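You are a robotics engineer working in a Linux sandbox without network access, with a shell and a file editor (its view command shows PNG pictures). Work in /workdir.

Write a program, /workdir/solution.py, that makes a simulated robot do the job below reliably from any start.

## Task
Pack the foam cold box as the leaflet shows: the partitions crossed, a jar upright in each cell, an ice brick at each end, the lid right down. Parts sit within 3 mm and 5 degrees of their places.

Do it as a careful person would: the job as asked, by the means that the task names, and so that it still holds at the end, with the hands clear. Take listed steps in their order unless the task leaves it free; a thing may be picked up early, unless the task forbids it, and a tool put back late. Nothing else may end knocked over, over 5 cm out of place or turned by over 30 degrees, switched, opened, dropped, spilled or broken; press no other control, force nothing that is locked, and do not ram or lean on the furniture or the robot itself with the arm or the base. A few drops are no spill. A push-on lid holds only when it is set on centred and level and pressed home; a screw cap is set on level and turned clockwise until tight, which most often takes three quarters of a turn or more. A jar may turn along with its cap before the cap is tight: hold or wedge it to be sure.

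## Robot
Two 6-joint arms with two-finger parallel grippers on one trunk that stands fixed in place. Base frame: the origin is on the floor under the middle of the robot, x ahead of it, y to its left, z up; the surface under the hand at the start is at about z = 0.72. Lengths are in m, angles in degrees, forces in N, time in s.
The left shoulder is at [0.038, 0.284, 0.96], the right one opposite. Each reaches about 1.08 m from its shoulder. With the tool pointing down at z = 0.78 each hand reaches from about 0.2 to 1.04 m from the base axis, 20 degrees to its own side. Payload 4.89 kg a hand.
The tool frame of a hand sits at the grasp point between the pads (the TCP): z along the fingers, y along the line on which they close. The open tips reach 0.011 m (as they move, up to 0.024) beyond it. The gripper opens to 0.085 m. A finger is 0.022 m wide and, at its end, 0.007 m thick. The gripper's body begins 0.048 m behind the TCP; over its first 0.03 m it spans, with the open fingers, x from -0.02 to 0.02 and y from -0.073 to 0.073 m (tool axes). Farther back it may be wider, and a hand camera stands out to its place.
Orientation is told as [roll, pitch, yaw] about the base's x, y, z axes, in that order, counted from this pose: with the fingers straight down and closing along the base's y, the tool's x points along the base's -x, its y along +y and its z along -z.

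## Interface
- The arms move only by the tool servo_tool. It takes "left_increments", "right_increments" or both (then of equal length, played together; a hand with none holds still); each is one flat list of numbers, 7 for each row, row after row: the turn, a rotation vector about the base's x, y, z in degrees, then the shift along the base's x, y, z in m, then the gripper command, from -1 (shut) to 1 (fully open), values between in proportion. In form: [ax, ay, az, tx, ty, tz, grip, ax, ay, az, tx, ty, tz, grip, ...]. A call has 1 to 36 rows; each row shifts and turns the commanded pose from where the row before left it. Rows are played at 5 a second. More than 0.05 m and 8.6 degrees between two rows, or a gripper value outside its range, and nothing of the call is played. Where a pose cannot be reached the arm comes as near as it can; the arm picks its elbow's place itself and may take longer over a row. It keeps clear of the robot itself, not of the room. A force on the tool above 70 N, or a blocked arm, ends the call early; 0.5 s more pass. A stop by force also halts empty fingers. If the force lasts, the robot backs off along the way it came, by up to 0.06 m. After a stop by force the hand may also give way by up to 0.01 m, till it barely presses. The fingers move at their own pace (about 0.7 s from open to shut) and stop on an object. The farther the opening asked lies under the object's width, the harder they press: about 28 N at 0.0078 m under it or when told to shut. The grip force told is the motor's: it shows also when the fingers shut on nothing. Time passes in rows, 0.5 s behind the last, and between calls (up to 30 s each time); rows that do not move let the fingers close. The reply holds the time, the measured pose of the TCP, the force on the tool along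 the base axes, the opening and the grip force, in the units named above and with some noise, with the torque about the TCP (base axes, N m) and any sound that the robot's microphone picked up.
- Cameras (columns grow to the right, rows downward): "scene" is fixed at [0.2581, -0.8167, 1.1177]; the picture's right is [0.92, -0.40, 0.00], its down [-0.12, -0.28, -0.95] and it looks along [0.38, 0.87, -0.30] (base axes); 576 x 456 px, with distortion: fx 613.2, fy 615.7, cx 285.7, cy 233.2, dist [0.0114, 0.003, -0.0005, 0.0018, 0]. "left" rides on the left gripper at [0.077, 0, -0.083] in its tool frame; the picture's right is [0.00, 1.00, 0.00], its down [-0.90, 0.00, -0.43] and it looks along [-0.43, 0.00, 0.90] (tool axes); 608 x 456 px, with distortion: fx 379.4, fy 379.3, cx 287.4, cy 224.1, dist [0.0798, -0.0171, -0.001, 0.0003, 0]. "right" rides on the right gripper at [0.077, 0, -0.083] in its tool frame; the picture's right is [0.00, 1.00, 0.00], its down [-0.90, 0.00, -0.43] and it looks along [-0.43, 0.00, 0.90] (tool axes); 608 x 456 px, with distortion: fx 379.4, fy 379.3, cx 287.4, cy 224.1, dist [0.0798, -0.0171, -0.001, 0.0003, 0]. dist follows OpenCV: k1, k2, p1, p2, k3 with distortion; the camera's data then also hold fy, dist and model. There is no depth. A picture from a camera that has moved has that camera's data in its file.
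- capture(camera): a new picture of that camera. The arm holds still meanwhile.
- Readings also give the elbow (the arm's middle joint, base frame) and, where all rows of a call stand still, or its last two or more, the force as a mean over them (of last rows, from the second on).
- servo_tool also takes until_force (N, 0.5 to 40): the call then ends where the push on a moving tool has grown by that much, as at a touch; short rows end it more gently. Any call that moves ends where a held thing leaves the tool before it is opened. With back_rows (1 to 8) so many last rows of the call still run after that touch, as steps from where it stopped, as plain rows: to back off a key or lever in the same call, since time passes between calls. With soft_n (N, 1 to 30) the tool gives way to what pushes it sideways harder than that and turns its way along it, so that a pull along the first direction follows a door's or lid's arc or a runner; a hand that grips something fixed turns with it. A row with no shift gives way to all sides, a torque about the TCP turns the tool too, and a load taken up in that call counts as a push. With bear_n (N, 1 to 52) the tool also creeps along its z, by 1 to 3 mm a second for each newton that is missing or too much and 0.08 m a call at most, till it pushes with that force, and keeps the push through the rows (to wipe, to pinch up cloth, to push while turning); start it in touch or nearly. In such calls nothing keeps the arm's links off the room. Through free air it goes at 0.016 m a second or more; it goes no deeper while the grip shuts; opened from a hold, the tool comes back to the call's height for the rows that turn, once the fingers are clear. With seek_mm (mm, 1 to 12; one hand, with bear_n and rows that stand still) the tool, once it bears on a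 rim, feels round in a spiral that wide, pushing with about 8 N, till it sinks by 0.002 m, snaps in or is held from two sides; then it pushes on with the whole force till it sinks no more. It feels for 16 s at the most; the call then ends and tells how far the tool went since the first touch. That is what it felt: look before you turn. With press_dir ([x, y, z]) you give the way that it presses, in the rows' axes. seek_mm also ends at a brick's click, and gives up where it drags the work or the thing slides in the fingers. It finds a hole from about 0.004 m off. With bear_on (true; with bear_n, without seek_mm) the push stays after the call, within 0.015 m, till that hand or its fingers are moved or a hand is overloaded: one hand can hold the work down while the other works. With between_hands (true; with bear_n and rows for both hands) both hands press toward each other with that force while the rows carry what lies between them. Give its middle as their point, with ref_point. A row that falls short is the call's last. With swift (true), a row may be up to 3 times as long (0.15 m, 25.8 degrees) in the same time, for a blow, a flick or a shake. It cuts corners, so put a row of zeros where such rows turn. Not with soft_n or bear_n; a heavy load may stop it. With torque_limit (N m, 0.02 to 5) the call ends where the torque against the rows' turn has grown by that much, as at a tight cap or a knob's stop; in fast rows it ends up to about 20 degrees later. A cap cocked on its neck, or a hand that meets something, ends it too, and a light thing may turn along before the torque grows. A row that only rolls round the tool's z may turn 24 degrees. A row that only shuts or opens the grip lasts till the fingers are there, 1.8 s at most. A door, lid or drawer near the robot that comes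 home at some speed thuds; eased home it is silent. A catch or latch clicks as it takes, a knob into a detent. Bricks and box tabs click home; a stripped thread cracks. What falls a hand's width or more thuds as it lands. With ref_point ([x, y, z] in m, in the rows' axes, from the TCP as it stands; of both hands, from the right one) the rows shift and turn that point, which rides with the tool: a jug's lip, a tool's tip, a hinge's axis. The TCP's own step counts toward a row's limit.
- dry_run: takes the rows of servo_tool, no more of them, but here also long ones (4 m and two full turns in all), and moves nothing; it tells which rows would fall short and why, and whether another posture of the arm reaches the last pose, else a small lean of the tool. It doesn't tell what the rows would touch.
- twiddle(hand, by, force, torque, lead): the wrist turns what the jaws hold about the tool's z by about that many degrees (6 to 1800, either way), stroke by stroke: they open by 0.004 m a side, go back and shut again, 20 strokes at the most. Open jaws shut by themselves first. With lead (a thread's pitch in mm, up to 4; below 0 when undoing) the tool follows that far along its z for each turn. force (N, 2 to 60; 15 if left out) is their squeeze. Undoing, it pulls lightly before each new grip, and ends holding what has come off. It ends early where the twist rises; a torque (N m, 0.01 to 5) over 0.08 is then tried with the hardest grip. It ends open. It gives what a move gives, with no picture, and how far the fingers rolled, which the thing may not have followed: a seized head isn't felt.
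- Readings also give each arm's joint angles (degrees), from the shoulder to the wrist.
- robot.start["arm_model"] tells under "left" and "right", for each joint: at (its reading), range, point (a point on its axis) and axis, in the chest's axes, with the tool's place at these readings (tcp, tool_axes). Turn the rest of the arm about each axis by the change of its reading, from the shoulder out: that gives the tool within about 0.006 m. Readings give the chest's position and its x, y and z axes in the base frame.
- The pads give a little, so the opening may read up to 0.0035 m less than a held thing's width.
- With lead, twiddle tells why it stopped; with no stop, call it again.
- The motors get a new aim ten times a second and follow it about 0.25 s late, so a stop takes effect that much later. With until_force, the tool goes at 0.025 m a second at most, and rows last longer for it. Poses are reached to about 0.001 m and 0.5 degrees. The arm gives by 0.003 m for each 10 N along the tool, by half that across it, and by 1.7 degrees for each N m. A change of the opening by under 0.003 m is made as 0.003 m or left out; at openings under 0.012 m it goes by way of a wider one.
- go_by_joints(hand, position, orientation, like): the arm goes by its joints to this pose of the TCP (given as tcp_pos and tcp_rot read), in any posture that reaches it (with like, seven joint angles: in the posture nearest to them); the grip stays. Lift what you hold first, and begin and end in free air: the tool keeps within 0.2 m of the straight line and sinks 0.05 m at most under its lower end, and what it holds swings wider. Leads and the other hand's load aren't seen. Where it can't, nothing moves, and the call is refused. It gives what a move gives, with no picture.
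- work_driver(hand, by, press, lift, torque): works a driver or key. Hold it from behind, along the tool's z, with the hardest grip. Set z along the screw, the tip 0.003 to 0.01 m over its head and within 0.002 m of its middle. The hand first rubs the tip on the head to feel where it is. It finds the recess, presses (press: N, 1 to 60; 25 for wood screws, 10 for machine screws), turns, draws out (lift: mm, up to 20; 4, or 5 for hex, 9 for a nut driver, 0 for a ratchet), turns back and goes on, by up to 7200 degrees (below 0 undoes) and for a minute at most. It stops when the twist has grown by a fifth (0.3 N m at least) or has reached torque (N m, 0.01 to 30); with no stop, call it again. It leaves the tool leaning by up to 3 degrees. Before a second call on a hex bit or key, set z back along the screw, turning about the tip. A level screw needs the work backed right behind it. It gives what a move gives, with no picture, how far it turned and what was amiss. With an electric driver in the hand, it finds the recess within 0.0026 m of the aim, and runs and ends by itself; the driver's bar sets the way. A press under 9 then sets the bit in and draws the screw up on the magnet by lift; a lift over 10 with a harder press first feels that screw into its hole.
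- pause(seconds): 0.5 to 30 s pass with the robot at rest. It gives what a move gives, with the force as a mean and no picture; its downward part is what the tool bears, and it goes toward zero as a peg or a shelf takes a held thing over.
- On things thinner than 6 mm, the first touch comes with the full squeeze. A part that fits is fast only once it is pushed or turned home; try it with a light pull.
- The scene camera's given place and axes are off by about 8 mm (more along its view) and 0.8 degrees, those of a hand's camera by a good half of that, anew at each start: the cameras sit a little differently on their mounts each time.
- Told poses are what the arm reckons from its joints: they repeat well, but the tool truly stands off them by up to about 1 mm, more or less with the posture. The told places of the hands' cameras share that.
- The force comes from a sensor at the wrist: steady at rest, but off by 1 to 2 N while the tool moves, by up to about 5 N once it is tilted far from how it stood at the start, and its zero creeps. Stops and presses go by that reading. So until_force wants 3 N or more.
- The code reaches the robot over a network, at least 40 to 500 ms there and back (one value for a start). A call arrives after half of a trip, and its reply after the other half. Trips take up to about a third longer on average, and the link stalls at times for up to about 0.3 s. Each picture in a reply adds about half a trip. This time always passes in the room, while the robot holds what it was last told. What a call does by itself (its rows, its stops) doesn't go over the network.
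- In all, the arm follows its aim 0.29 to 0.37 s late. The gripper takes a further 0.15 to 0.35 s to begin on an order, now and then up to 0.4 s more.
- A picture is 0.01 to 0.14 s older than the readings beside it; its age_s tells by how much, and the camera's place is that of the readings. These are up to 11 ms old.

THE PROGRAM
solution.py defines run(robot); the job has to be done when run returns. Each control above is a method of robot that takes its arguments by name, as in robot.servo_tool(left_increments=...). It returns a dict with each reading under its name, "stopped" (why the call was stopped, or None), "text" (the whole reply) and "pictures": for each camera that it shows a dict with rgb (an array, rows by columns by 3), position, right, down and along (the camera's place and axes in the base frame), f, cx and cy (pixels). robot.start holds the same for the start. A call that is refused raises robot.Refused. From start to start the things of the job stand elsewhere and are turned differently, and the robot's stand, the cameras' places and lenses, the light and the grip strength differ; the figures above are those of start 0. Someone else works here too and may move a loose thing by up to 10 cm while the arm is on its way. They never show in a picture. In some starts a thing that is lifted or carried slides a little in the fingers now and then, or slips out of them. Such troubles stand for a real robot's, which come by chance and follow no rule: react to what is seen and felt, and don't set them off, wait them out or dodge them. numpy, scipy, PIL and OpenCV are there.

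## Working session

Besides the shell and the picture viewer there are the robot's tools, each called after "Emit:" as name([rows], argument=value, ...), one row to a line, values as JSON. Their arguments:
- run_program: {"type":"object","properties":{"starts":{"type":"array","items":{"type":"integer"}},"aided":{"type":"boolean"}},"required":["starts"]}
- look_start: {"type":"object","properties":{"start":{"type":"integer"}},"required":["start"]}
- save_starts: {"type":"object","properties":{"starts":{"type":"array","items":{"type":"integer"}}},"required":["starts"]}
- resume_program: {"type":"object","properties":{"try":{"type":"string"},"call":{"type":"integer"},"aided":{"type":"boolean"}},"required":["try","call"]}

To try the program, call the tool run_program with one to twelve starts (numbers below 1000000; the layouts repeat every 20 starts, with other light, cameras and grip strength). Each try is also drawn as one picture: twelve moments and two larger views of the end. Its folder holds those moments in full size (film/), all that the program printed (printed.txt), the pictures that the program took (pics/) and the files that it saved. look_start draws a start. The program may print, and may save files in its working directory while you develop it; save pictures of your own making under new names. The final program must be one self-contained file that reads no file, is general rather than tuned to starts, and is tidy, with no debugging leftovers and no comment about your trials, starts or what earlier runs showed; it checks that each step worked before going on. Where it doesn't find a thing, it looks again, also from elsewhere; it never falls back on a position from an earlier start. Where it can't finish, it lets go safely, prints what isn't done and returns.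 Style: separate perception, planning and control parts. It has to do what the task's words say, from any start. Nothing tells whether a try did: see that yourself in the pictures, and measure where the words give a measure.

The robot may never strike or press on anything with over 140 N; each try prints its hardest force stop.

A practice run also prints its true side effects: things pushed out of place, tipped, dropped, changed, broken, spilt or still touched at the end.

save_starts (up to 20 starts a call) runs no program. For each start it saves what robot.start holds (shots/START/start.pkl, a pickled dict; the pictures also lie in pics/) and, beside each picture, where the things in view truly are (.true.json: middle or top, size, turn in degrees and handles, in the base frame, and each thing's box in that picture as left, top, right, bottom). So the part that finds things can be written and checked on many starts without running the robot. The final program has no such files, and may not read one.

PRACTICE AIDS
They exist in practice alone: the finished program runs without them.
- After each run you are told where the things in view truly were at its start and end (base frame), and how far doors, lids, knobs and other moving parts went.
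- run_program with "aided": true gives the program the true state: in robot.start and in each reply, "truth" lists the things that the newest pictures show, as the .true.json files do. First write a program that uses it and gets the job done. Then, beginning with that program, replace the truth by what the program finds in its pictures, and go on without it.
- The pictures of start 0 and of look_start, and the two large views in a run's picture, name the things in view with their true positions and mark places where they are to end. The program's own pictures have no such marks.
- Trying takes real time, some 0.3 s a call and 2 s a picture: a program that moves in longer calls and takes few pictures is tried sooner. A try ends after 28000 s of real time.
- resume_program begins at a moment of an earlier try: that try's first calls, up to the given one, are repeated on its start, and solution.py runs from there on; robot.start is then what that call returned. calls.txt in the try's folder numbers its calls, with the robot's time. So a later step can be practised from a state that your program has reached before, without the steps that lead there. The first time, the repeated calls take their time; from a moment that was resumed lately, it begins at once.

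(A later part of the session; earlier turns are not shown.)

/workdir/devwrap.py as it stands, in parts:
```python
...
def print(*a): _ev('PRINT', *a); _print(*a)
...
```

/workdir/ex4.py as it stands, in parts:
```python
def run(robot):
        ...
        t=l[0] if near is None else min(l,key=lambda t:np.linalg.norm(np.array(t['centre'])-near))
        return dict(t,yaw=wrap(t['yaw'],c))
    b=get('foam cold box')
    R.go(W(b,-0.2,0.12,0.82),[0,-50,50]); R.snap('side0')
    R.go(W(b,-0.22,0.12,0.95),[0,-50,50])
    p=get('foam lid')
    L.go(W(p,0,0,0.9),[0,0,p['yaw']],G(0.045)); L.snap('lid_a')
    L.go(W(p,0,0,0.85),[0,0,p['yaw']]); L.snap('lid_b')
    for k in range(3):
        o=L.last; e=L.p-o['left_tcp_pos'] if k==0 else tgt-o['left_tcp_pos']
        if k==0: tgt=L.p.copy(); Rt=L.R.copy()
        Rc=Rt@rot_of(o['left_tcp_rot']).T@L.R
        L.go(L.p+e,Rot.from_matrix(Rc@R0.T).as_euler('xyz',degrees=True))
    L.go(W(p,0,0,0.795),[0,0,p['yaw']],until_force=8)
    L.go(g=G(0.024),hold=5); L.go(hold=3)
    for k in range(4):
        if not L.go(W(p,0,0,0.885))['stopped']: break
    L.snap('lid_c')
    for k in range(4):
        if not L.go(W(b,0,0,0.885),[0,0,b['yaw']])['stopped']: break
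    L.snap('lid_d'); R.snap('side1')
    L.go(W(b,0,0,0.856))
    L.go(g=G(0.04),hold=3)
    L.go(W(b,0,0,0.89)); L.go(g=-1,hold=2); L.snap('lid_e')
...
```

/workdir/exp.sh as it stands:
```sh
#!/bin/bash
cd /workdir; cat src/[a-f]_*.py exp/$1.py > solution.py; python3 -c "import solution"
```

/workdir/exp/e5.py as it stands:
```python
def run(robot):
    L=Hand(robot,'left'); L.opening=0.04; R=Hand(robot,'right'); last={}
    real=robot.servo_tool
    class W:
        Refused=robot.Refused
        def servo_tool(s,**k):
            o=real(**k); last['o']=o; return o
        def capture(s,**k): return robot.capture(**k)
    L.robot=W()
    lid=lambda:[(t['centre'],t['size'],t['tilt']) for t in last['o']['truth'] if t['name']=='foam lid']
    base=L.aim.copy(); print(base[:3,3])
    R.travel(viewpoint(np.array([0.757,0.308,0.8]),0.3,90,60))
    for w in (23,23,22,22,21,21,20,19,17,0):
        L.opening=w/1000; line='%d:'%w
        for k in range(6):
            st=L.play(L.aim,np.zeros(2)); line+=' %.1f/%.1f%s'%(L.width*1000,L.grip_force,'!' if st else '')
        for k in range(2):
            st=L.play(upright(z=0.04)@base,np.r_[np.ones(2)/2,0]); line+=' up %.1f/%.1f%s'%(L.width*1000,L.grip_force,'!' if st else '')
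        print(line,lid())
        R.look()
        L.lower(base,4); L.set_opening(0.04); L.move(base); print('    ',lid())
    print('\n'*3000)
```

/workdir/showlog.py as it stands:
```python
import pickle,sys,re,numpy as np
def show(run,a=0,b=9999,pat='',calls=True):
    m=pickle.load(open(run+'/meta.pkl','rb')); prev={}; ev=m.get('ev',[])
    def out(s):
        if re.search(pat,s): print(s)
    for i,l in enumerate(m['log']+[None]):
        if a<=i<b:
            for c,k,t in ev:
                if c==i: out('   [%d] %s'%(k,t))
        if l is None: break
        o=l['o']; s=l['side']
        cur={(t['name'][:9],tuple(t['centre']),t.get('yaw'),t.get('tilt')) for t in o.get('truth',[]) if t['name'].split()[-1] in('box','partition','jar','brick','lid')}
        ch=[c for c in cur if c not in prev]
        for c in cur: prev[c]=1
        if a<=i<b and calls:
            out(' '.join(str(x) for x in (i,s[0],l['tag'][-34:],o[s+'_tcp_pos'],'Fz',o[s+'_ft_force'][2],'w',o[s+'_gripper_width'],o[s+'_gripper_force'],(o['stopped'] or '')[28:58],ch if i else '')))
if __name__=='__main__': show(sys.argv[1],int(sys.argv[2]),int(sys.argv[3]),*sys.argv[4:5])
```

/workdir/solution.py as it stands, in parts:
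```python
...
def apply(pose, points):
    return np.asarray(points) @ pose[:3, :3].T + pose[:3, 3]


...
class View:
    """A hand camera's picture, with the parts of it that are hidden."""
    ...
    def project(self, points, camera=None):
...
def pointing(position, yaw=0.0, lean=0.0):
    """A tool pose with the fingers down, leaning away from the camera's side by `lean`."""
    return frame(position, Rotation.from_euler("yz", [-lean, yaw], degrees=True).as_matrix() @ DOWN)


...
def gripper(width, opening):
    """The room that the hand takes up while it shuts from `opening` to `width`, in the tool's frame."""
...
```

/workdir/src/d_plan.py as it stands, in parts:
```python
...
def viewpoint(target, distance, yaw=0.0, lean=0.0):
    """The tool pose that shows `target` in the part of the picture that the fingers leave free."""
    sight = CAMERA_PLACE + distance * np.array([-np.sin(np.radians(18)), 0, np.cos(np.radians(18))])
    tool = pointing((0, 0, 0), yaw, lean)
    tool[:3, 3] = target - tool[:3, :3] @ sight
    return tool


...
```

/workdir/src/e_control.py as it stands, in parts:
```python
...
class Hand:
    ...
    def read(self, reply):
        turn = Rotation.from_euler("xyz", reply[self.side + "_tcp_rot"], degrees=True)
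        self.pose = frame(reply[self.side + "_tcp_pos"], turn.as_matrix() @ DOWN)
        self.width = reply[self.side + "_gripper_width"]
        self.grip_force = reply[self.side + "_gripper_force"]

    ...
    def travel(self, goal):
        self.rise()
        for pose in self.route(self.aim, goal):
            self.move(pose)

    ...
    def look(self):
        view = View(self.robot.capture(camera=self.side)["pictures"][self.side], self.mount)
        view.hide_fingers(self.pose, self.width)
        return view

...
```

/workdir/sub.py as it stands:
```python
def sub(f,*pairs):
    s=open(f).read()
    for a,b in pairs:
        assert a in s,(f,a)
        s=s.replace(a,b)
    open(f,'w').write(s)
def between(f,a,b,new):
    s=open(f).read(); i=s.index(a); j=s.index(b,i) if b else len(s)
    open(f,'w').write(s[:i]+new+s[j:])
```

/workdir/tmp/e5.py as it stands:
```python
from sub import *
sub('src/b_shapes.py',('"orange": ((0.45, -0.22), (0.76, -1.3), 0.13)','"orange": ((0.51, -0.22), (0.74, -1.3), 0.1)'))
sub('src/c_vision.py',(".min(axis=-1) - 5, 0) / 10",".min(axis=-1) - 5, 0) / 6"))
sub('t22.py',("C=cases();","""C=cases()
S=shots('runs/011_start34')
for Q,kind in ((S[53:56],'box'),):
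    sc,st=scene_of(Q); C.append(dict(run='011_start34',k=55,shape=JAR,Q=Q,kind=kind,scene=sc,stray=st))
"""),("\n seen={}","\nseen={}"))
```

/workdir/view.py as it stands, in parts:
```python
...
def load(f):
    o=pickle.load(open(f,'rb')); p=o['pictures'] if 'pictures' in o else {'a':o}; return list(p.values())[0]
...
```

View /workdir/tmp/a.png

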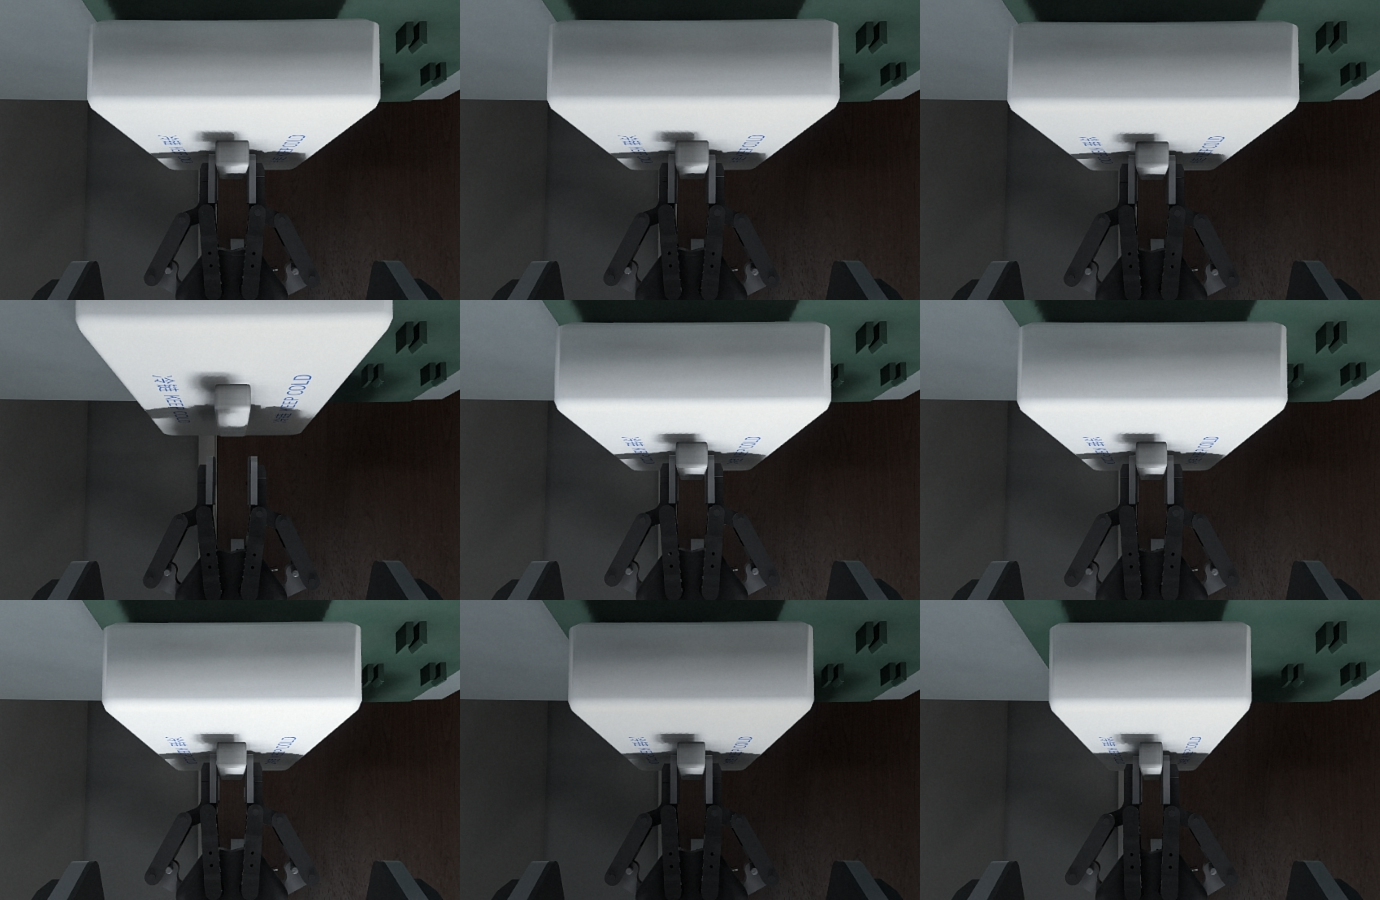

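```bash
cd /workdir && python3 - <<'EOF'
s=open('exp/e5.py').read()
s=s.replace("    R.travel(viewpoint(np.array([0.757,0.308,0.8]),0.3,90,60))\n","").replace("        R.look()\n","")
s=s.replace("(23,23,22,22,21,21,20,19,17,0)","(19,0,23,20)*7").replace("for k in range(6)","for k in range(3)").replace("for k in range(2)","for k in range(4)").replace("; print('    ',lid())","").replace("print(line,lid())","print(line,lid()[0][0])")
open('exp/e6.py','w').write(s)
EOF
./exp.sh e6
```

```text
(no output)
```

Emit:
resume_program(try="017_start50", call=279, aided=true)

```text
start 50: the program ran to its end; ended at 931 s after 284 calls; force stops 0; side effects: none; picture: runs/019_start50/film.png
truly, at the start (base frame, m): foam cold box middle [0.682, -0.05, 0.755], turned -99.0 degrees; short partition middle [0.579, 0.307, 0.754], turned -90.0 degrees; long partition middle [0.631, 0.307, 0.754], turned -90.0 degrees; crab roe jar middle [0.678, -0.256, 0.76], turned -88.0 degrees; crab roe jar middle [0.681, -0.34, 0.76], turned -88.0 degrees; crab roe jar middle [0.597, -0.259, 0.76], turned -88.0 degrees; crab roe jar middle [0.599, -0.343, 0.76], turned -88.0 degrees; blue ice brick middle [0.788, -0.255, 0.759], turned -88.0 degrees; blue ice brick middle [0.791, -0.335, 0.759], turned -88.0 degrees; foam lid middle [0.757, 0.308, 0.759], turned -90.0 degrees; jar tray middle [0.705, -0.297, 0.727], turned -88.0 degrees; red tape gun middle [0.704, -0.486, 0.749], turned 2.0 degrees; new waybill label middle [0.645, -0.615, 0.795], turned -90.0 degrees; label feeder middle [0.671, -0.615, 0.757], turned -90.0 degrees
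truly, at the end (base frame, m): foam cold box middle [0.682, -0.051, 0.755], turned -98.0 degrees; short partition middle [0.682, -0.051, 0.759], turned 172.0 degrees; long partition middle [0.682, -0.052, 0.759], turned -98.0 degrees; crab roe jar middle [0.708, -0.091, 0.77], turned -95.0 degrees; crab roe jar middle [0.648, -0.081, 0.77], turned -97.0 degrees; crab roe jar middle [0.718, -0.021, 0.77], turned -96.0 degrees; crab roe jar middle [0.657, -0.012, 0.77], turned -93.0 degrees; blue ice brick middle [0.696, 0.039, 0.769], turned -98.0 degrees; blue ice brick middle [0.669, -0.14, 0.769], turned -98.0 degrees; foam lid middle [0.757, 0.305, 0.759], turned -89.0 degrees; partition rack middle [0.7, 0.308, 0.732], turned -90.0 degrees; new waybill label middle [0.645, -0.615, 0.795], turned -90.0 degrees; cold box leaflet middle [1.031, 0.016, 0.853], turned -94.0 degrees; red tape gun middle [0.704, -0.486, 0.749], turned 2.0 degrees; label feeder middle [0.671, -0.615, 0.757], turned -90.0 degrees; jar tray middle [0.705, -0.297, 0.727], turned -88.0 degrees
```

```bash
cd /workdir && grep -v '^$' runs/019_start50/printed.txt | sort -s -t: -k1,1n
```

```text
[0.757  0.3075 0.7984]
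0: 20.5/23.9 16.3/24.0 16.0/24.0 up 16.0/23.8 up 16.0/23.4 up 16.0/23.9 up 16.0/24.0 [0.757, 0.308, 0.799]
0: 20.1/23.3 16.3/24.0 16.0/23.1 up 16.0/24.2 up 16.0/23.7 up 16.0/23.4 up 16.0/23.7 [0.757, 0.308, 0.799]
0: 20.1/23.2 16.3/22.9 16.0/22.8 up 16.0/24.1 up 16.0/23.5 up 16.0/23.9 up 16.0/24.2 [0.757, 0.308, 0.798]
0: 19.8/23.2 16.3/23.7 16.0/23.7 up 16.0/23.5 up 16.0/23.8 up 16.0/24.0 up 16.0/23.7 [0.756, 0.308, 0.798]
0: 19.8/23.2 16.3/24.1 16.0/23.7 up 16.0/23.8 up 16.0/23.7 up 16.0/24.2 up 16.0/23.7 [0.756, 0.306, 0.799]
0: 20.1/23.3 16.3/23.1 16.0/24.3 up 16.0/23.8 up 16.0/23.1 up 16.0/23.2 up 16.0/23.6 [0.757, 0.306, 0.799]
0: 19.4/23.5 16.3/23.6 16.0/23.7 up 16.0/23.5 up 16.0/23.9 up 16.0/23.6 up 16.0/24.0 [0.757, 0.306, 0.799]
19: 20.9/8.2 20.5/5.3 20.5/5.4 up 20.5/4.8 up 20.5/5.1 up 20.5/5.4 up 20.5/5.4 [0.757, 0.308, 0.799]
19: 20.5/6.3 20.5/6.1 20.5/5.9 up 20.5/5.6 up 20.5/6.4 up 20.5/5.9 up 20.5/5.5 [0.757, 0.309, 0.799]
19: 20.9/7.6 20.5/5.0 20.5/4.9 up 20.5/4.9 up 20.5/5.2 up 20.5/5.2 up 20.5/5.5 [0.757, 0.308, 0.798]
19: 20.9/6.2 20.5/5.7 20.5/5.7 up 20.5/5.4 up 20.5/5.1 up 20.5/5.7 up 20.5/5.1 [0.757, 0.308, 0.799]
19: 20.9/6.4 20.5/6.4 20.5/5.4 up 20.5/6.1 up 20.5/5.6 up 20.5/5.5 up 20.5/5.6 [0.757, 0.306, 0.799]
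19: 20.5/6.2 20.5/5.8 20.5/5.8 up 20.5/4.5 up 20.5/5.6 up 20.5/5.7 up 20.5/5.8 [0.757, 0.306, 0.799]
19: 20.9/7.8 20.5/6.0 20.5/5.4 up 20.5/5.1 up 20.5/4.9 up 20.5/4.8 up 20.5/4.8 [0.757, 0.306, 0.799]
20: 21.3/7.3 21.3/4.4 21.3/4.6 up 21.3/4.6 up 21.3/4.5 up 21.3/4.4 up 21.3/3.8 [0.757, 0.309, 0.799]
20: 21.7/7.6 21.3/3.8 21.3/4.6 up 21.3/4.2 up 21.3/4.1 up 21.3/4.1 up 21.3/3.8 [0.757, 0.308, 0.799]
20: 21.3/3.6 21.3/4.3 21.3/3.9 up 21.3/3.5 up 21.3/3.9 up 21.3/4.1 up 21.3/4.0 [0.757, 0.308, 0.799]
20: 21.3/5.2 21.3/2.9 21.7/3.5 up 21.7/4.4 up 21.3/4.4 up 21.3/4.0 up 21.3/3.9 [0.757, 0.306, 0.798]
20: 21.3/5.3 21.3/2.6 21.3/3.8 up 21.3/3.8 up 21.3/3.8 up 21.3/4.7 up 21.3/3.9 [0.757, 0.306, 0.799]
20: 21.3/6.3 21.3/4.2 21.3/4.4 up 21.3/4.5 up 21.3/3.9 up 21.3/4.9 up 21.3/4.4 [0.757, 0.306, 0.799]
20: 21.3/5.3 21.3/4.1 21.3/4.4 up 21.3/3.7 up 21.3/4.5 up 21.3/4.2 up 21.3/3.7 [0.757, 0.305, 0.799]
23: 24.3/5.7 24.7/4.6! 23.9/2.8 up 23.6/1.7 up 23.6/1.4 up 23.6/1.5 up 23.6/1.1 [0.756, 0.309, 0.799]
23: 30.0/0.1 24.7/4.1! 23.9/2.2 up 23.6/1.7 up 23.6/1.8 up 23.6/1.4 up 23.6/1.2 [0.757, 0.308, 0.797]
23: 33.1/0.1 24.7/6.6! 23.6/3.9 up 23.2/2.4 up 22.8/2.2 up 22.8/2.6 up 22.8/2.3 [0.756, 0.308, 0.799]
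23: 23.9/5.5 31.9/0.8! 23.9/4.7 up 25.8/0.9! up 22.8/0.1 up 22.8/0.0 up 22.8/0.0 [0.757, 0.306, 0.759]
23: 24.3/5.7 31.5/1.4! 23.9/4.6 up 23.2/0.0! up 23.2/0.0 up 23.2/0.1 up 23.2/0.0 [0.756, 0.306, 0.759]
23: 24.3/6.0 25.1/5.3! 22.0/19.6 up 23.2/0.1! up 23.2/0.0 up 23.2/0.0 up 23.2/0.0 [0.757, 0.306, 0.759]
23: 23.9/5.4 33.1/0.0! 23.9/5.0 up 23.2/2.9 up 23.2/1.7 up 22.8/2.4 up 22.8/2.0 [0.757, 0.305, 0.799]
```

```bash
cd /workdir && python3 - <<'EOF'
from solution import *
import glob,json
fs=sorted(glob.glob('runs/018_start50/pics/*right.png')); f=fs[-6]
j=json.load(open(f[:-4]+'.json')); j['rgb']=cv2.imread(f)[:,:,::-1]
v=View(j); tool=pointing((0.757,0.3075,0.8384),90.7); w=0.0217
im=(np.clip(j['rgb'][:,:,::-1]/110.,0,1)**.6*255).astype(np.uint8); k=6; o=np.array([220,170])
im=cv2.resize(im[170:345,220:370],None,fx=k,fy=k,interpolation=cv2.INTER_CUBIC); im2=im.copy()
for s in gripper(w,w).solids:
    if s.half_y:
        c=np.array([(s.x+a*s.half_x,s.y+b*s.half_y,z) for a in(-1,1) for b in(-1,1) for z in (s.bottom,s.top)])
        p=(v.project(apply(tool,c))-o+.5)*k
        cv2.polylines(im2,[cv2.convexHull(p.astype(np.int32))],True,(0,255,0),1)
cv2.imwrite('tmp/a.png',np.hstack([im,im2]))
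EOF
```

```text
(no output)
```

View /workdir/tmp/a.png

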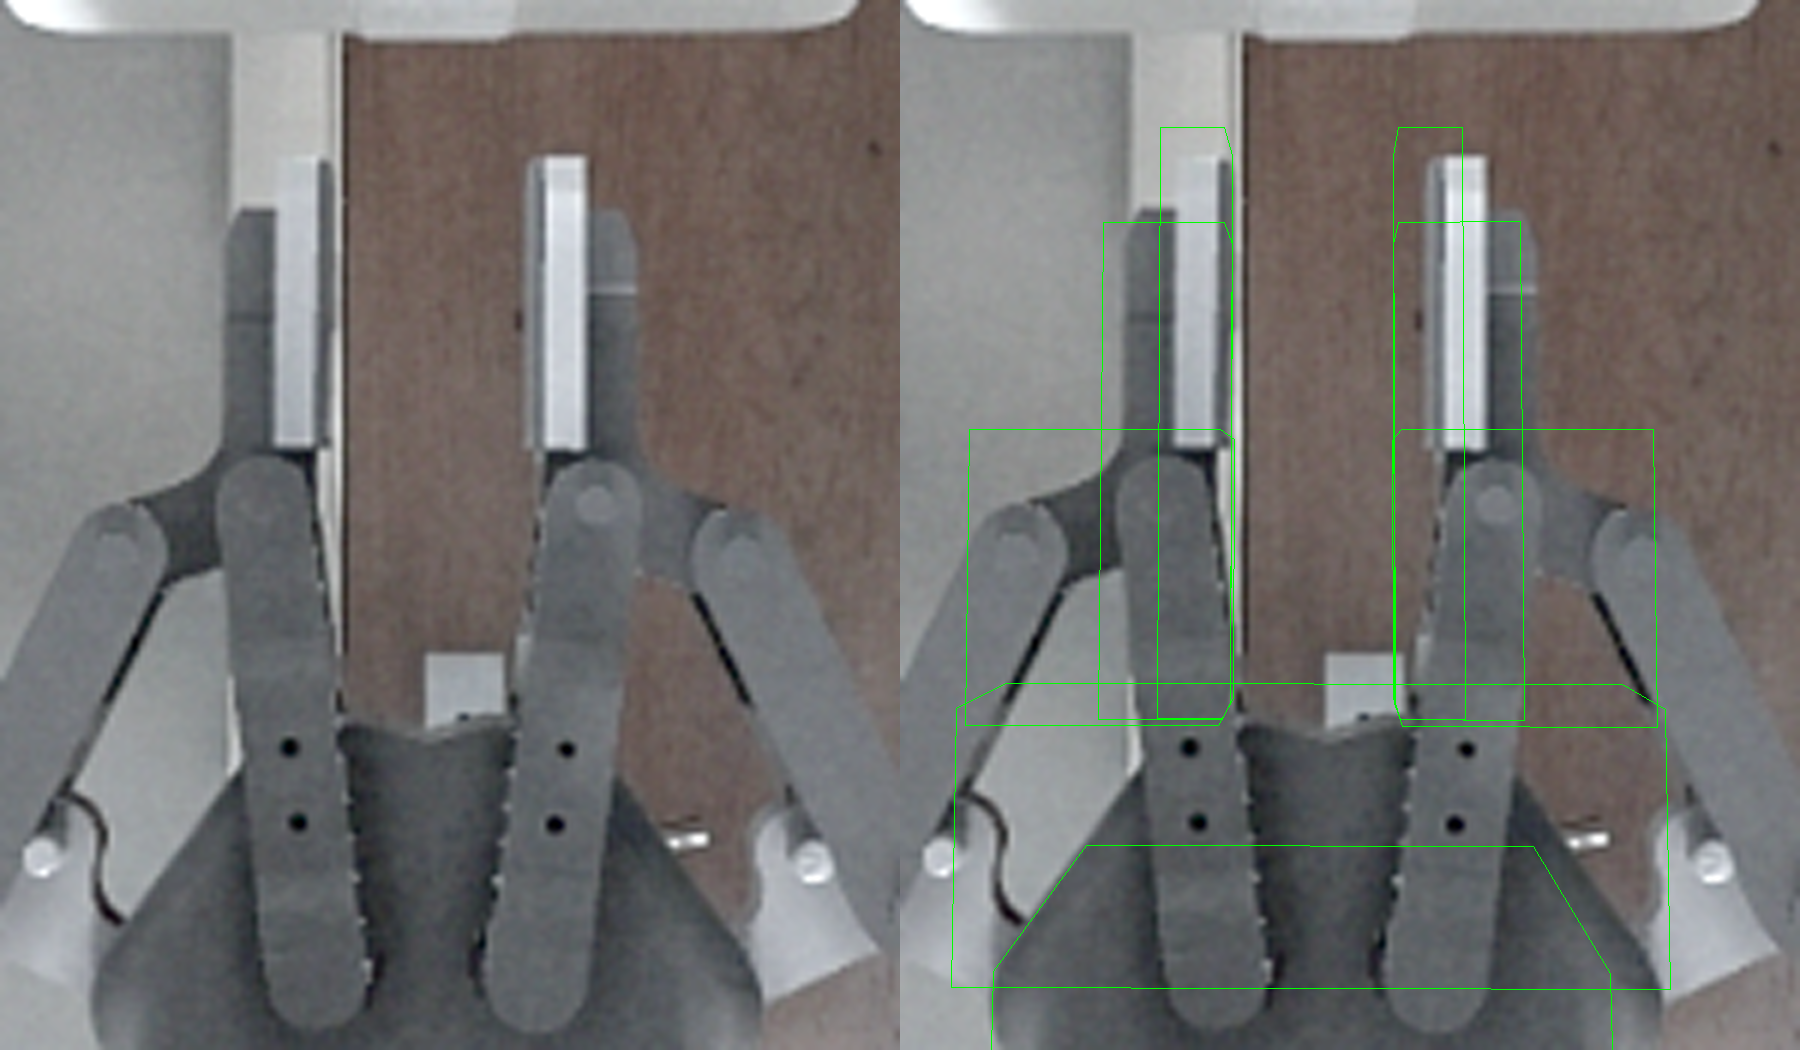

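```bash
cd /workdir && python3 showlog.py runs/017_start46 0 9999 'pickup|handover |PRINT|dry' | cut -c1-220 | head -30; echo; python3 showlog.py runs/017_start52 0 9999 'pickup|handover |PRINT|dry|put_back' | cut -c1-220 | head -30
```

```text
   [37] PRINT Setback-dropper jar insert/move/play/servo_tool 4 15
   [37] PRINT Setback: the jar slipped out of the fingers.
   [74] dry right hand would fall short: row 1, 2 (row 1: joint 3 at its end (1 is at the shoulder); short by 0.077 m and 39.0 degrees; no clear posture reaches t
   [74] dry right hand would fall short: row 1, 2 (row 1: joint 3 at its end (1 is at the shoulder); short by 0.081 m and 54.0 degrees; no clear posture reaches t
   [74] dry right hand would fall short: row 1, 2 (row 1: joint 3 at its end (1 is at the shoulder); short by 0.078 m and 28.0 degrees; no clear posture reaches t
   [74] dry right hand would fall short: row 1, 2 (row 1: joint 3 at its end (1 is at the shoulder); short by 0.078 m and 64.0 degrees; no clear posture reaches t
   [74] dry right hand would fall short: row 1, 2 (row 1: joint 3 at its end (1 is at the shoulder); short by 0.073 m and 18.0 degrees; another posture of the arm
   [74] dry right hand would fall short: row 1, 2 (row 1: joint 3 at its end (1 is at the shoulder); short by 0.07 m and 39.0 degrees; no clear posture reaches th
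   [74] dry right hand would fall short: row 1, 2 (row 1: joint 3 at its end (1 is at the shoulder); short by 0.073 m and 54.0 degrees; no clear posture reaches t
   [74] dry right hand would fall short: row 1, 2 (row 1: joint 3 at its end (1 is at the shoulder); short by 0.07 m and 28.0 degrees; no clear posture reaches th
145 r e/choose_pickup/use/park/move/play [0.45, -0.4204, 1.0498] Fz -0.2 w 0.0852 0.1  []
   [74] dry left hand would fall short: row 1, 2 (row 1: joint 3 at its end (1 is at the shoulder); short by 0.37 m and 3.0 degrees; no clear posture reaches the 
   [74] dry left hand would fall short: row 1, 2 (row 1: joint 3 at its end (1 is at the shoulder); short by 0.363 m and 3.0 degrees; no clear posture reaches the
   [74] dry left hand would fall short: row 1, 2 (row 1: joint 3 at its end (1 is at the shoulder); short by 0.375 m and 9.0 degrees; no clear posture reaches the
   [74] dry left hand would fall short: row 1, 2 (row 1: joint 3 at its end (1 is at the shoulder); short by 0.353 m and 8.0 degrees; no clear posture reaches the
   [74] dry left hand would fall short: row 1, 2 (row 1: joint 3 at its end (1 is at the shoulder); short by 0.378 m and 14.0 degrees; no clear posture reaches th
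   [74] dry left hand would fall short: row 1, 2 (row 1: joint 3 at its end (1 is at the shoulder); short by 0.37 m and 3.0 degrees; no clear posture reaches the 
   [74] dry left hand would fall short: row 1, 2 (row 1: joint 3 at its end (1 is at the shoulder); short by 0.362 m and 3.0 degrees; no clear posture reaches the
   [74] dry left hand would fall short: row 1, 2 (row 1: joint 3 at its end (1 is at the shoulder); short by 0.375 m and 9.0 degrees; no clear posture reaches the
   [74] dry right hand would fall short: row 1, 2 (row 1: joint 3 at its end (1 is at the shoulder); short by 0.046 m and 1.0 degrees; no clear posture reaches th
   [74] dry right hand would fall short: row 1, 2 (row 1: joint 3 at its end (1 is at the shoulder); short by 0.047 m and 1.0 degrees; no clear posture reaches th
   [74] dry right hand would fall short: row 1, 2 (row 1: joint 3 at its end (1 is at the shoulder); short by 0.041 m and 2.0 degrees; no clear posture reaches th
   [74] dry right hand would fall short: row 1, 2 (row 1: joint 3 at its end (1 is at the shoulder); short by 0.044 m and 2.0 degrees; no clear posture reaches th
   [74] dry right hand would fall short: row 1, 2 (row 1: joint 3 at its end (1 is at the shoulder); short by 0.031 m and 2.0 degrees; another posture of the arm 
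   [74] dry right hand would fall short: row 1, 2 (row 1: joint 3 at its end (1 is at the shoulder); short by 0.046 m and 1.0 degrees; no clear posture reaches th
   [74] dry right hand would fall short: row 1, 2 (row 1: joint 3 at its end (1 is at the shoulder); short by 0.048 m and 1.0 degrees; no clear posture reaches th
   [74] dry right hand would fall short: row 1, 2 (row 1: joint 3 at its end (1 is at the shoulder); short by 0.04 m and 2.0 degrees; no clear posture reaches the
   [74] PRINT Setback: the fallen jar cannot be got at.
   [97] pickup right lean 1 twist -43 slant 90 0.05 0.068 [-0.008  0.008  0.027]
   [97] handover right slant 0 twists 90 0 0.047 0.065 [0.    0.    0.051]

   [59] PRINT Setback-dropper ice brick insert/move/play/servo_tool 2 19
   [59] PRINT Setback: the ice brick slipped out of the fingers.
   [64] PRINT Setback-dropper ice brick insert/move/play/servo_tool 3 17
   [64] PRINT Setback: the ice brick slipped out of the fingers.
   [78] pickup right lean 5 twist 59 slant 90 0.066 0.084 [-0.023  0.012  0.033]
   [78] handover right slant 0 twists -0 0 0.026 0.044 [0.04  0.    0.034]
   [78] dry left hand would fall short: row 1, 2 (row 1: joint 3 at its end (1 is at the shoulder); short by 0.053 m and 39.0 degrees; no clear posture reaches th
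   [78] dry left hand would fall short: row 1, 2 (row 1: joint 3 at its end (1 is at the shoulder); short by 0.101 m and 42.0 degrees; no clear posture reaches th
   [78] dry left hand would fall short: row 1, 2 (row 1: joint 3 at its end (1 is at the shoulder); short by 0.063 m and 23.0 degrees; no clear posture reaches th
174 l htings/retrieve/put_back/move/play [0.6431, -0.0857, 0.8805] Fz -0.9 w 0.0258 24.0  [('blue ice ', (0.604, -0.085, 0.859), -90.0, 1)]
175 l tings/retrieve/put_back/lower/play [0.6437, -0.0858, 0.863] Fz 0.0 w 0.0258 24.1 : the force on the tool change [('blue ice ', (0.604, -0.085, 0.841), -90.0, 1)]
   [92] PRINT Setback: no ice brick is to be seen within reach.
   [109] PRINT Setback: no ice brick is to be seen within reach.
   [109] PRINT Not in place: ice brick, lid.
```

```bash
cd /workdir && python3 showlog.py runs/017_start46 0 9999 'pickup|handover |PRINT|dry|fallen|retrieve' | cut -c1-260 | grep -v '\[74\] dry' | sed -n 1,60p | cut -c1-250
```

```text
   [37] PRINT Setback-dropper jar insert/move/play/servo_tool 4 15
   [37] PRINT Setback: the jar slipped out of the fingers.
   [59] fallen take/sightings/fit_fallen jar m1602 s0.67 [ 0.702 -0.338  1.009] tilt 145 ('err', array([ -29., -408.,  239.]), 0)
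   [63] fallen take/sightings/fit_fallen jar m3058 s0.66 [ 0.798 -0.321  1.039] tilt 127 ('err', array([  67., -391.,  269.]), 0)
   [67] fallen take/sightings/fit_fallen jar m216 s0.37 [0.547 0.046 0.744] tilt 91 ('err', array([ 0., -0., -1.]), 90)
   [68] fallen take/sightings/fit_fallen jar m928 s0.79 [ 0.901 -0.245  0.912] tilt 151 ('err', array([ 170., -315.,  142.]), 0)
   [71] fallen take/sightings/retrieve/examine/fit_fallen jar m1221 s0.78 [ 0.976 -0.345  0.852] tilt 148 ('err', array([ 245., -415.,   82.]), 0)
   [74] fallen take/sightings/retrieve/examine/fit_fallen jar m1915 s0.89 [ 0.988 -0.379  0.831] tilt 164 ('err', array([ 257., -449.,   61.]), 0)
145 r e/choose_pickup/use/park/move/play [0.45, -0.4204, 1.0498] Fz -0.2 w 0.0852 0.1  []
   [74] PRINT Setback: the fallen jar cannot be got at.
   [78] fallen take/sightings/fit_fallen jar m1881 s0.70 [ 0.697 -0.344  1.018] tilt 134 ('err', array([ -34., -414.,  248.]), 0)
   [82] fallen take/sightings/fit_fallen jar m2807 s0.56 [ 0.78  -0.337  1.037] tilt 132 ('err', array([  49., -407.,  267.]), 0)
   [86] fallen take/sightings/fit_fallen jar m218 s0.40 [0.546 0.047 0.747] tilt 97 ('err', array([-1.,  1.,  2.]), 90)
   [89] fallen take/sightings/retrieve/examine/fit_fallen jar m941 s0.39 [0.548 0.045 0.745] tilt 91 ('err', array([ 1., -1.,  0.]), 90)
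   [90] fallen take/sightings/fit_fallen jar m1112 s0.73 [ 0.878 -0.218  0.937] tilt 150 ('err', array([ 147., -288.,  167.]), 0)
   [94] fallen take/sightings/fit_fallen jar m288 s0.50 [0.546 0.049 0.746] tilt 98 ('err', array([-1.,  3.,  1.]), 90)
   [97] fallen take/sightings/retrieve/examine/fit_fallen jar m948 s0.40 [0.548 0.045 0.746] tilt 91 ('err', array([ 1., -1.,  1.]), 90)
   [97] pickup right lean 1 twist -43 slant 90 0.05 0.068 [-0.008  0.008  0.027]
178 r htings/retrieve/close_in/move/play [0.5449, 0.0516, 0.8798] Fz 0.2 w 0.0684 0.1  []
181 r /sightings/retrieve/rise/move/play [0.5421, 0.0516, 0.8571] Fz -2.1 w 0.0497 35.0  [('crab roe ', (0.548, 0.047, 0.848), -133.0, 90)]
   [97] handover right slant 0 twists 90 0 0.047 0.065 [0.    0.    0.051]
   [97] dry left hand would fall short: row 1 (row 1: the arm would meet the other arm; short by 0.228 m and 19.0 degrees; no clear posture reaches the last pose 
   [97] dry left hand would fall short: row 1 (row 1: the arm would meet the other arm; short by 0.176 m and 17.0 degrees; no clear posture reaches the last pose 
   [97] dry left hand would fall short: row 1 (row 1: the arm would meet the other arm; short by 0.117 m and 12.0 degrees; another posture of the arm reaches the 
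   [97] PRINT Setback: the hands cannot pass the jar.
   [101] fallen fit_fallen jar m327 s0.58 [ 0.613 -0.119  0.751] tilt 92 ('err', array([-0., -3.,  2.]), 90)
   [102] fallen take/sightings/fit_fallen jar m1804 s0.64 [ 0.693 -0.323  1.011] tilt 150 ('err', array([  80., -207.,  262.]), 90)
   [106] fallen take/sightings/fit_fallen jar m3160 s0.68 [ 0.786 -0.333  1.028] tilt 147 ('err', array([ 173., -217.,  279.]), 90)
   [110] fallen take/sightings/fit_fallen jar m269 s0.33 [ 0.613 -0.12   0.743] tilt 91 ('err', array([-0., -4., -6.]), 90)
   [111] fallen take/sightings/fit_fallen jar m1145 s0.66 [ 0.861 -0.189  0.977] tilt 137 ('err', array([248., -73., 228.]), 90)
   [115] fallen take/sightings/fit_fallen jar m326 s0.41 [ 0.613 -0.118  0.743] tilt 91 ('err', array([ 0., -2., -6.]), 90)
   [118] fallen take/sightings/retrieve/examine/fit_fallen jar m1085 s0.45 [ 0.612 -0.117  0.749] tilt 93 ('err', array([-1., -1.,  0.]), 90)
   [118] pickup right lean 5 twist -89 slant 90 0.05 0.068 [ 0.008 -0.008  0.027]
215 r htings/retrieve/close_in/move/play [0.6223, -0.1143, 0.8802] Fz -0.5 w 0.0684 0.1  []
218 r /sightings/retrieve/rise/move/play [0.6122, -0.1097, 0.8606] Fz -3.1 w 0.0497 34.8  [('crab roe ', (0.612, -0.117, 0.849), -179.0, 90)]
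   [118] handover right slant 0 twists 90 0 0.047 0.065 [-0.    -0.     0.051]
219 r tings/retrieve/hand_over/move/play [0.6123, -0.1097, 0.9002] Fz -3.2 w 0.0497 34.6  [('crab roe ', (0.612, -0.117, 0.889), -179.0, 90)]
220 r tings/retrieve/hand_over/move/play [0.6125, -0.1026, 0.9009] Fz -2.2 w 0.0497 34.6  [('crab roe ', (0.621, -0.102, 0.89), -93.0, 87)]
221 r tings/retrieve/hand_over/move/play [0.6122, -0.0957, 0.9017] Fz -0.7 w 0.0497 35.0  [('crab roe ', (0.612, -0.082, 0.9), -35.0, 42)]
222 r tings/retrieve/hand_over/move/play [0.6142, -0.0947, 0.9022] Fz -0.8 w 0.0497 34.3  [('crab roe ', (0.614, -0.081, 0.9), -35.0, 42)]
227 r tings/retrieve/hand_over/move/play [0.614, -0.1516, 0.9583] Fz 0.6 w 0.0684 0.1  []
229 l htings/retrieve/put_back/move/play [0.6135, -0.118, 0.8963] Fz 0.7 w 0.0473 32.1  [('crab roe ', (0.614, -0.118, 0.86), -59.0, 2)]
230 l tings/retrieve/put_back/lower/play [0.6139, -0.1187, 0.7967] Fz 1.0 w 0.0473 32.3 ): the force on the tool chang [('crab roe ', (0.615, -0.119, 0.76), -59.0, 1)]
   [134] PRINT Setback-dropper ice brick insert/move/play/servo_tool 2 13
   [134] PRINT Setback: the ice brick slipped out of the fingers.
   [137] fallen fit_fallen ice brick m1132 s0.66 [ 0.781 -0.121  0.739] tilt 95 ('err', array([-4., -5.,  2.]), 90)
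   [138] fallen take/sightings/fit_fallen ice brick m1352 s0.72 [ 0.784 -0.116  0.735] tilt 93 ('err', array([-1., -0., -2.]), 90)
   [141] fallen take/sightings/retrieve/examine/fit_fallen ice brick m4645 s0.76 [ 0.784 -0.119  0.737] tilt 91 ('err', array([-1., -3., -0.]), 90)
   [141] pickup right lean 1 twist -5 slant 90 0.066 0.084 [-0.023  0.005  0.033]
281 r htings/retrieve/close_in/move/play [0.7645, -0.1155, 0.88] Fz 0.2 w 0.0847 0.0  []
284 r /sightings/retrieve/rise/move/play [0.7613, -0.1184, 0.8533] Fz -2.4 w 0.066 35.1  [('blue ice ', (0.784, -0.117, 0.84), 3.0, 90)]
285 r /sightings/retrieve/rise/move/play [0.7619, -0.117, 0.8528] Fz -2.4 w 0.066 34.3  [('blue ice ', (0.784, -0.116, 0.839), 96.0, 90)]
   [141] handover right slant 0 twists -0 0 0.026 0.044 [0.04  0.    0.034]
286 r tings/retrieve/hand_over/move/play [0.7618, -0.1169, 0.9002] Fz -2.6 w 0.066 34.6  [('blue ice ', (0.784, -0.116, 0.887), 94.0, 90)]
287 r tings/retrieve/hand_over/move/play [0.7507, -0.1248, 0.9094] Fz -0.9 w 0.066 34.5  [('blue ice ', (0.773, -0.114, 0.902), -92.0, 45)]
292 r tings/retrieve/hand_over/move/play [0.7504, -0.1808, 0.9663] Fz 1.1 w 0.0845 0.1  []
   [141] dry left hand would fall short: row 1, 2 (row 1: joint 3 at its end (1 is at the shoulder); short by 0.019 m and 15.0 degrees; no clear posture reaches th
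   [141] dry left hand would fall short: row 1, 2 (row 1: joint 3 at its end (1 is at the shoulder); short by 0.056 m and 21.0 degrees; no clear posture reaches th
294 l htings/retrieve/put_back/move/play [0.6963, -0.159, 0.8802] Fz -0.1 w 0.0259 34.6  [('blue ice ', (0.657, -0.159, 0.86), -91.0, 1)]
295 l tings/retrieve/put_back/lower/play [0.6971, -0.1594, 0.7798] Fz 1.8 w 0.0259 34.9 ): the force on the tool chang [('blue ice ', (0.658, -0.159, 0.76), -91.0, 0)]
```

```bash
cd /workdir && python3 - <<'EOF'
import pickle,glob,json,numpy as np
for st in range(20):
    T={}
    for f in glob.glob('shots/%d/pics/*.true.json'%st)+glob.glob('shots/%d/*.true.json'%st):
        j=json.load(open(f)); j=j if isinstance(j,list) else j.get('things',j)
        for t in j:
            T[t['name'],tuple(t.get('centre',t.get('middle')))]=t
    g=lambda n:[t for t in T.values() if n in t['name']]
    f=lambda t:'%.2f %.2f y%d'%(*t['centre'][:2],t['yaw'])
    if st==0: print([(t['name'],t['size']) for t in T.values()])
    print(st,'box',*map(f,g('cold box')[:0]+g('foam cold box')),'| tray',*map(f,g('tray')),'| rack',*map(f,g('rack')),'| short',*map(f,g('short')),'| lid',*map(f,g('lid')),'| jar minx %.2f maxy %.2f'%(min([t['centre'][0] for t in g('roe jar')]+[9]),max([t['centre'][1] for t in g('roe jar')]+[-9])))
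EOF
```

```text
[('foam cold box', [0.25, 0.16, 0.07]), ('short partition', [0.118, 0.003, 0.05]), ('long partition', [0.15, 0.003, 0.05]), ('crab roe jar', [0.05, 0.05, 0.072]), ('crab roe jar', [0.05, 0.05, 0.072]), ('crab roe jar', [0.05, 0.05, 0.072]), ('crab roe jar', [0.05, 0.05, 0.072]), ('blue ice brick', [0.026, 0.112, 0.071]), ('blue ice brick', [0.026, 0.112, 0.071]), ('foam lid', [0.25, 0.16, 0.06]), ('jar tray', [0.18, 0.3, 0.014]), ('red tape gun', [0.307, 0.125, 0.058]), ('new waybill label', [0.076, 0.114, 0.0]), ('partition rack', [0.28, 0.3, 0.025]), ('label feeder', [0.12, 0.118, 0.075])]
0 box 0.66 -0.04 y-90 | tray 0.64 -0.29 y-85 | rack 0.65 0.29 y-93 | short 0.53 0.30 y-93 | lid 0.71 0.29 y-93 | jar minx 0.53 maxy -0.25
1 box 0.70 -0.04 y-90 | tray 0.68 -0.29 y-96 | rack 0.71 0.29 y-89 | short 0.59 0.29 y-89 | lid 0.76 0.29 y-89 | jar minx 0.57 maxy -0.24
2 box 0.74 -0.09 y-91 | tray 0.75 -0.34 y-84 | rack 0.75 0.25 y-91 | short 0.63 0.26 y-91 | lid 0.81 0.25 y-91 | jar minx 0.64 maxy -0.30
3 box 0.75 0.06 y-90 | tray 0.72 -0.19 y-94 | rack 0.75 0.38 y-91 | short 0.63 0.38 y-91 | lid 0.84 0.39 y164 | jar minx 0.61 maxy -0.14
4 box 0.76 0.06 y-83 | tray 0.74 -0.20 y-83 | rack 0.73 0.39 y-90 | short 0.61 0.39 y-90 | lid 0.82 0.42 y-37 | jar minx 0.63 maxy -0.16
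5 box 0.74 0.01 y-122 | tray 0.72 -0.26 y-87 | rack 0.76 0.34 y-87 | short 0.64 0.33 y-87 | lid 0.80 0.37 y-95 | jar minx 0.61 maxy -0.21
6 box 0.70 0.10 y-90 | tray 0.72 -0.16 y-89 | rack 0.67 0.43 y-88 | short 0.55 0.43 y-88 | lid 0.73 0.43 y-88 | jar minx 0.61 maxy -0.12
7 box 0.72 0.00 y-81 | tray 0.76 -0.26 y-90 | rack 0.74 0.34 y-92 | short 0.62 0.34 y-92 | lid 0.80 0.34 y-92 | jar minx 0.65 maxy -0.21
8 box 0.72 -0.04 y-89 | tray 0.68 -0.29 y-94 | rack 0.72 0.29 y-91 | short 0.60 0.29 y-91 | lid 0.82 0.33 y86 | jar minx 0.57 maxy -0.24
9 box 0.78 0.05 y-79 | tray 0.74 -0.20 y-89 | rack 0.78 0.41 y-92 | short 0.66 0.41 y-92 | lid 0.87 0.42 y-25 | jar minx 0.63 maxy -0.16
10 box 0.68 -0.05 y-99 | tray 0.70 -0.30 y-88 | rack 0.70 0.31 y-90 | short 0.58 0.31 y-90 | lid 0.76 0.31 y-90 | jar minx 0.60 maxy -0.26
11 box 0.73 -0.04 y-87 | tray 0.68 -0.29 y-87 | rack 0.69 0.30 y-94 | short 0.57 0.31 y-94 | lid 0.78 0.29 y89 | jar minx 0.57 maxy -0.25
12 box 0.69 -0.04 y-90 | tray 0.71 -0.29 y-96 | rack 0.73 0.30 y-88 | short 0.61 0.30 y-88 | lid 0.79 0.30 y-88 | jar minx 0.60 maxy -0.24
13 box 0.71 0.01 y-83 | tray 0.77 -0.25 y-84 | rack 0.77 0.35 y-88 | short 0.65 0.35 y-88 | lid 0.83 0.35 y-88 | jar minx 0.66 maxy -0.21
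14 box 0.66 -0.05 y-90 | tray 0.70 -0.29 y-93 | rack 0.68 0.29 y-95 | short 0.56 0.30 y-95 | lid 0.74 0.28 y-95 | jar minx 0.59 maxy -0.24
15 box 0.71 -0.04 y-86 | tray 0.71 -0.30 y-90 | rack 0.69 0.28 y-92 | short 0.57 0.28 y-92 | lid 0.75 0.28 y-92 | jar minx 0.61 maxy -0.25
16 box 0.72 -0.04 y-90 | tray 0.69 -0.30 y-93 | rack 0.69 0.29 y-98 | short 0.57 0.31 y-98 | lid 0.74 0.32 y-89 | jar minx 0.58 maxy -0.26
17 box 0.70 -0.04 y-90 | tray 0.68 -0.29 y-96 | rack 0.70 0.29 y-97 | short 0.58 0.30 y-97 | lid 0.80 0.31 y-10 | jar minx 0.57 maxy -0.24
18 box 0.74 0.06 y-109 | tray 0.73 -0.21 y-93 | rack | short 0.61 0.39 y-92 | lid 0.79 0.39 y-92 | jar minx 0.62 maxy -0.16
19 box 0.69 -0.04 y-111 | tray 0.70 -0.30 y-93 | rack 0.70 0.29 y-99 | short 0.58 0.31 y-99 | lid 0.76 0.28 y-99 | jar minx 0.59 maxy -0.26
```

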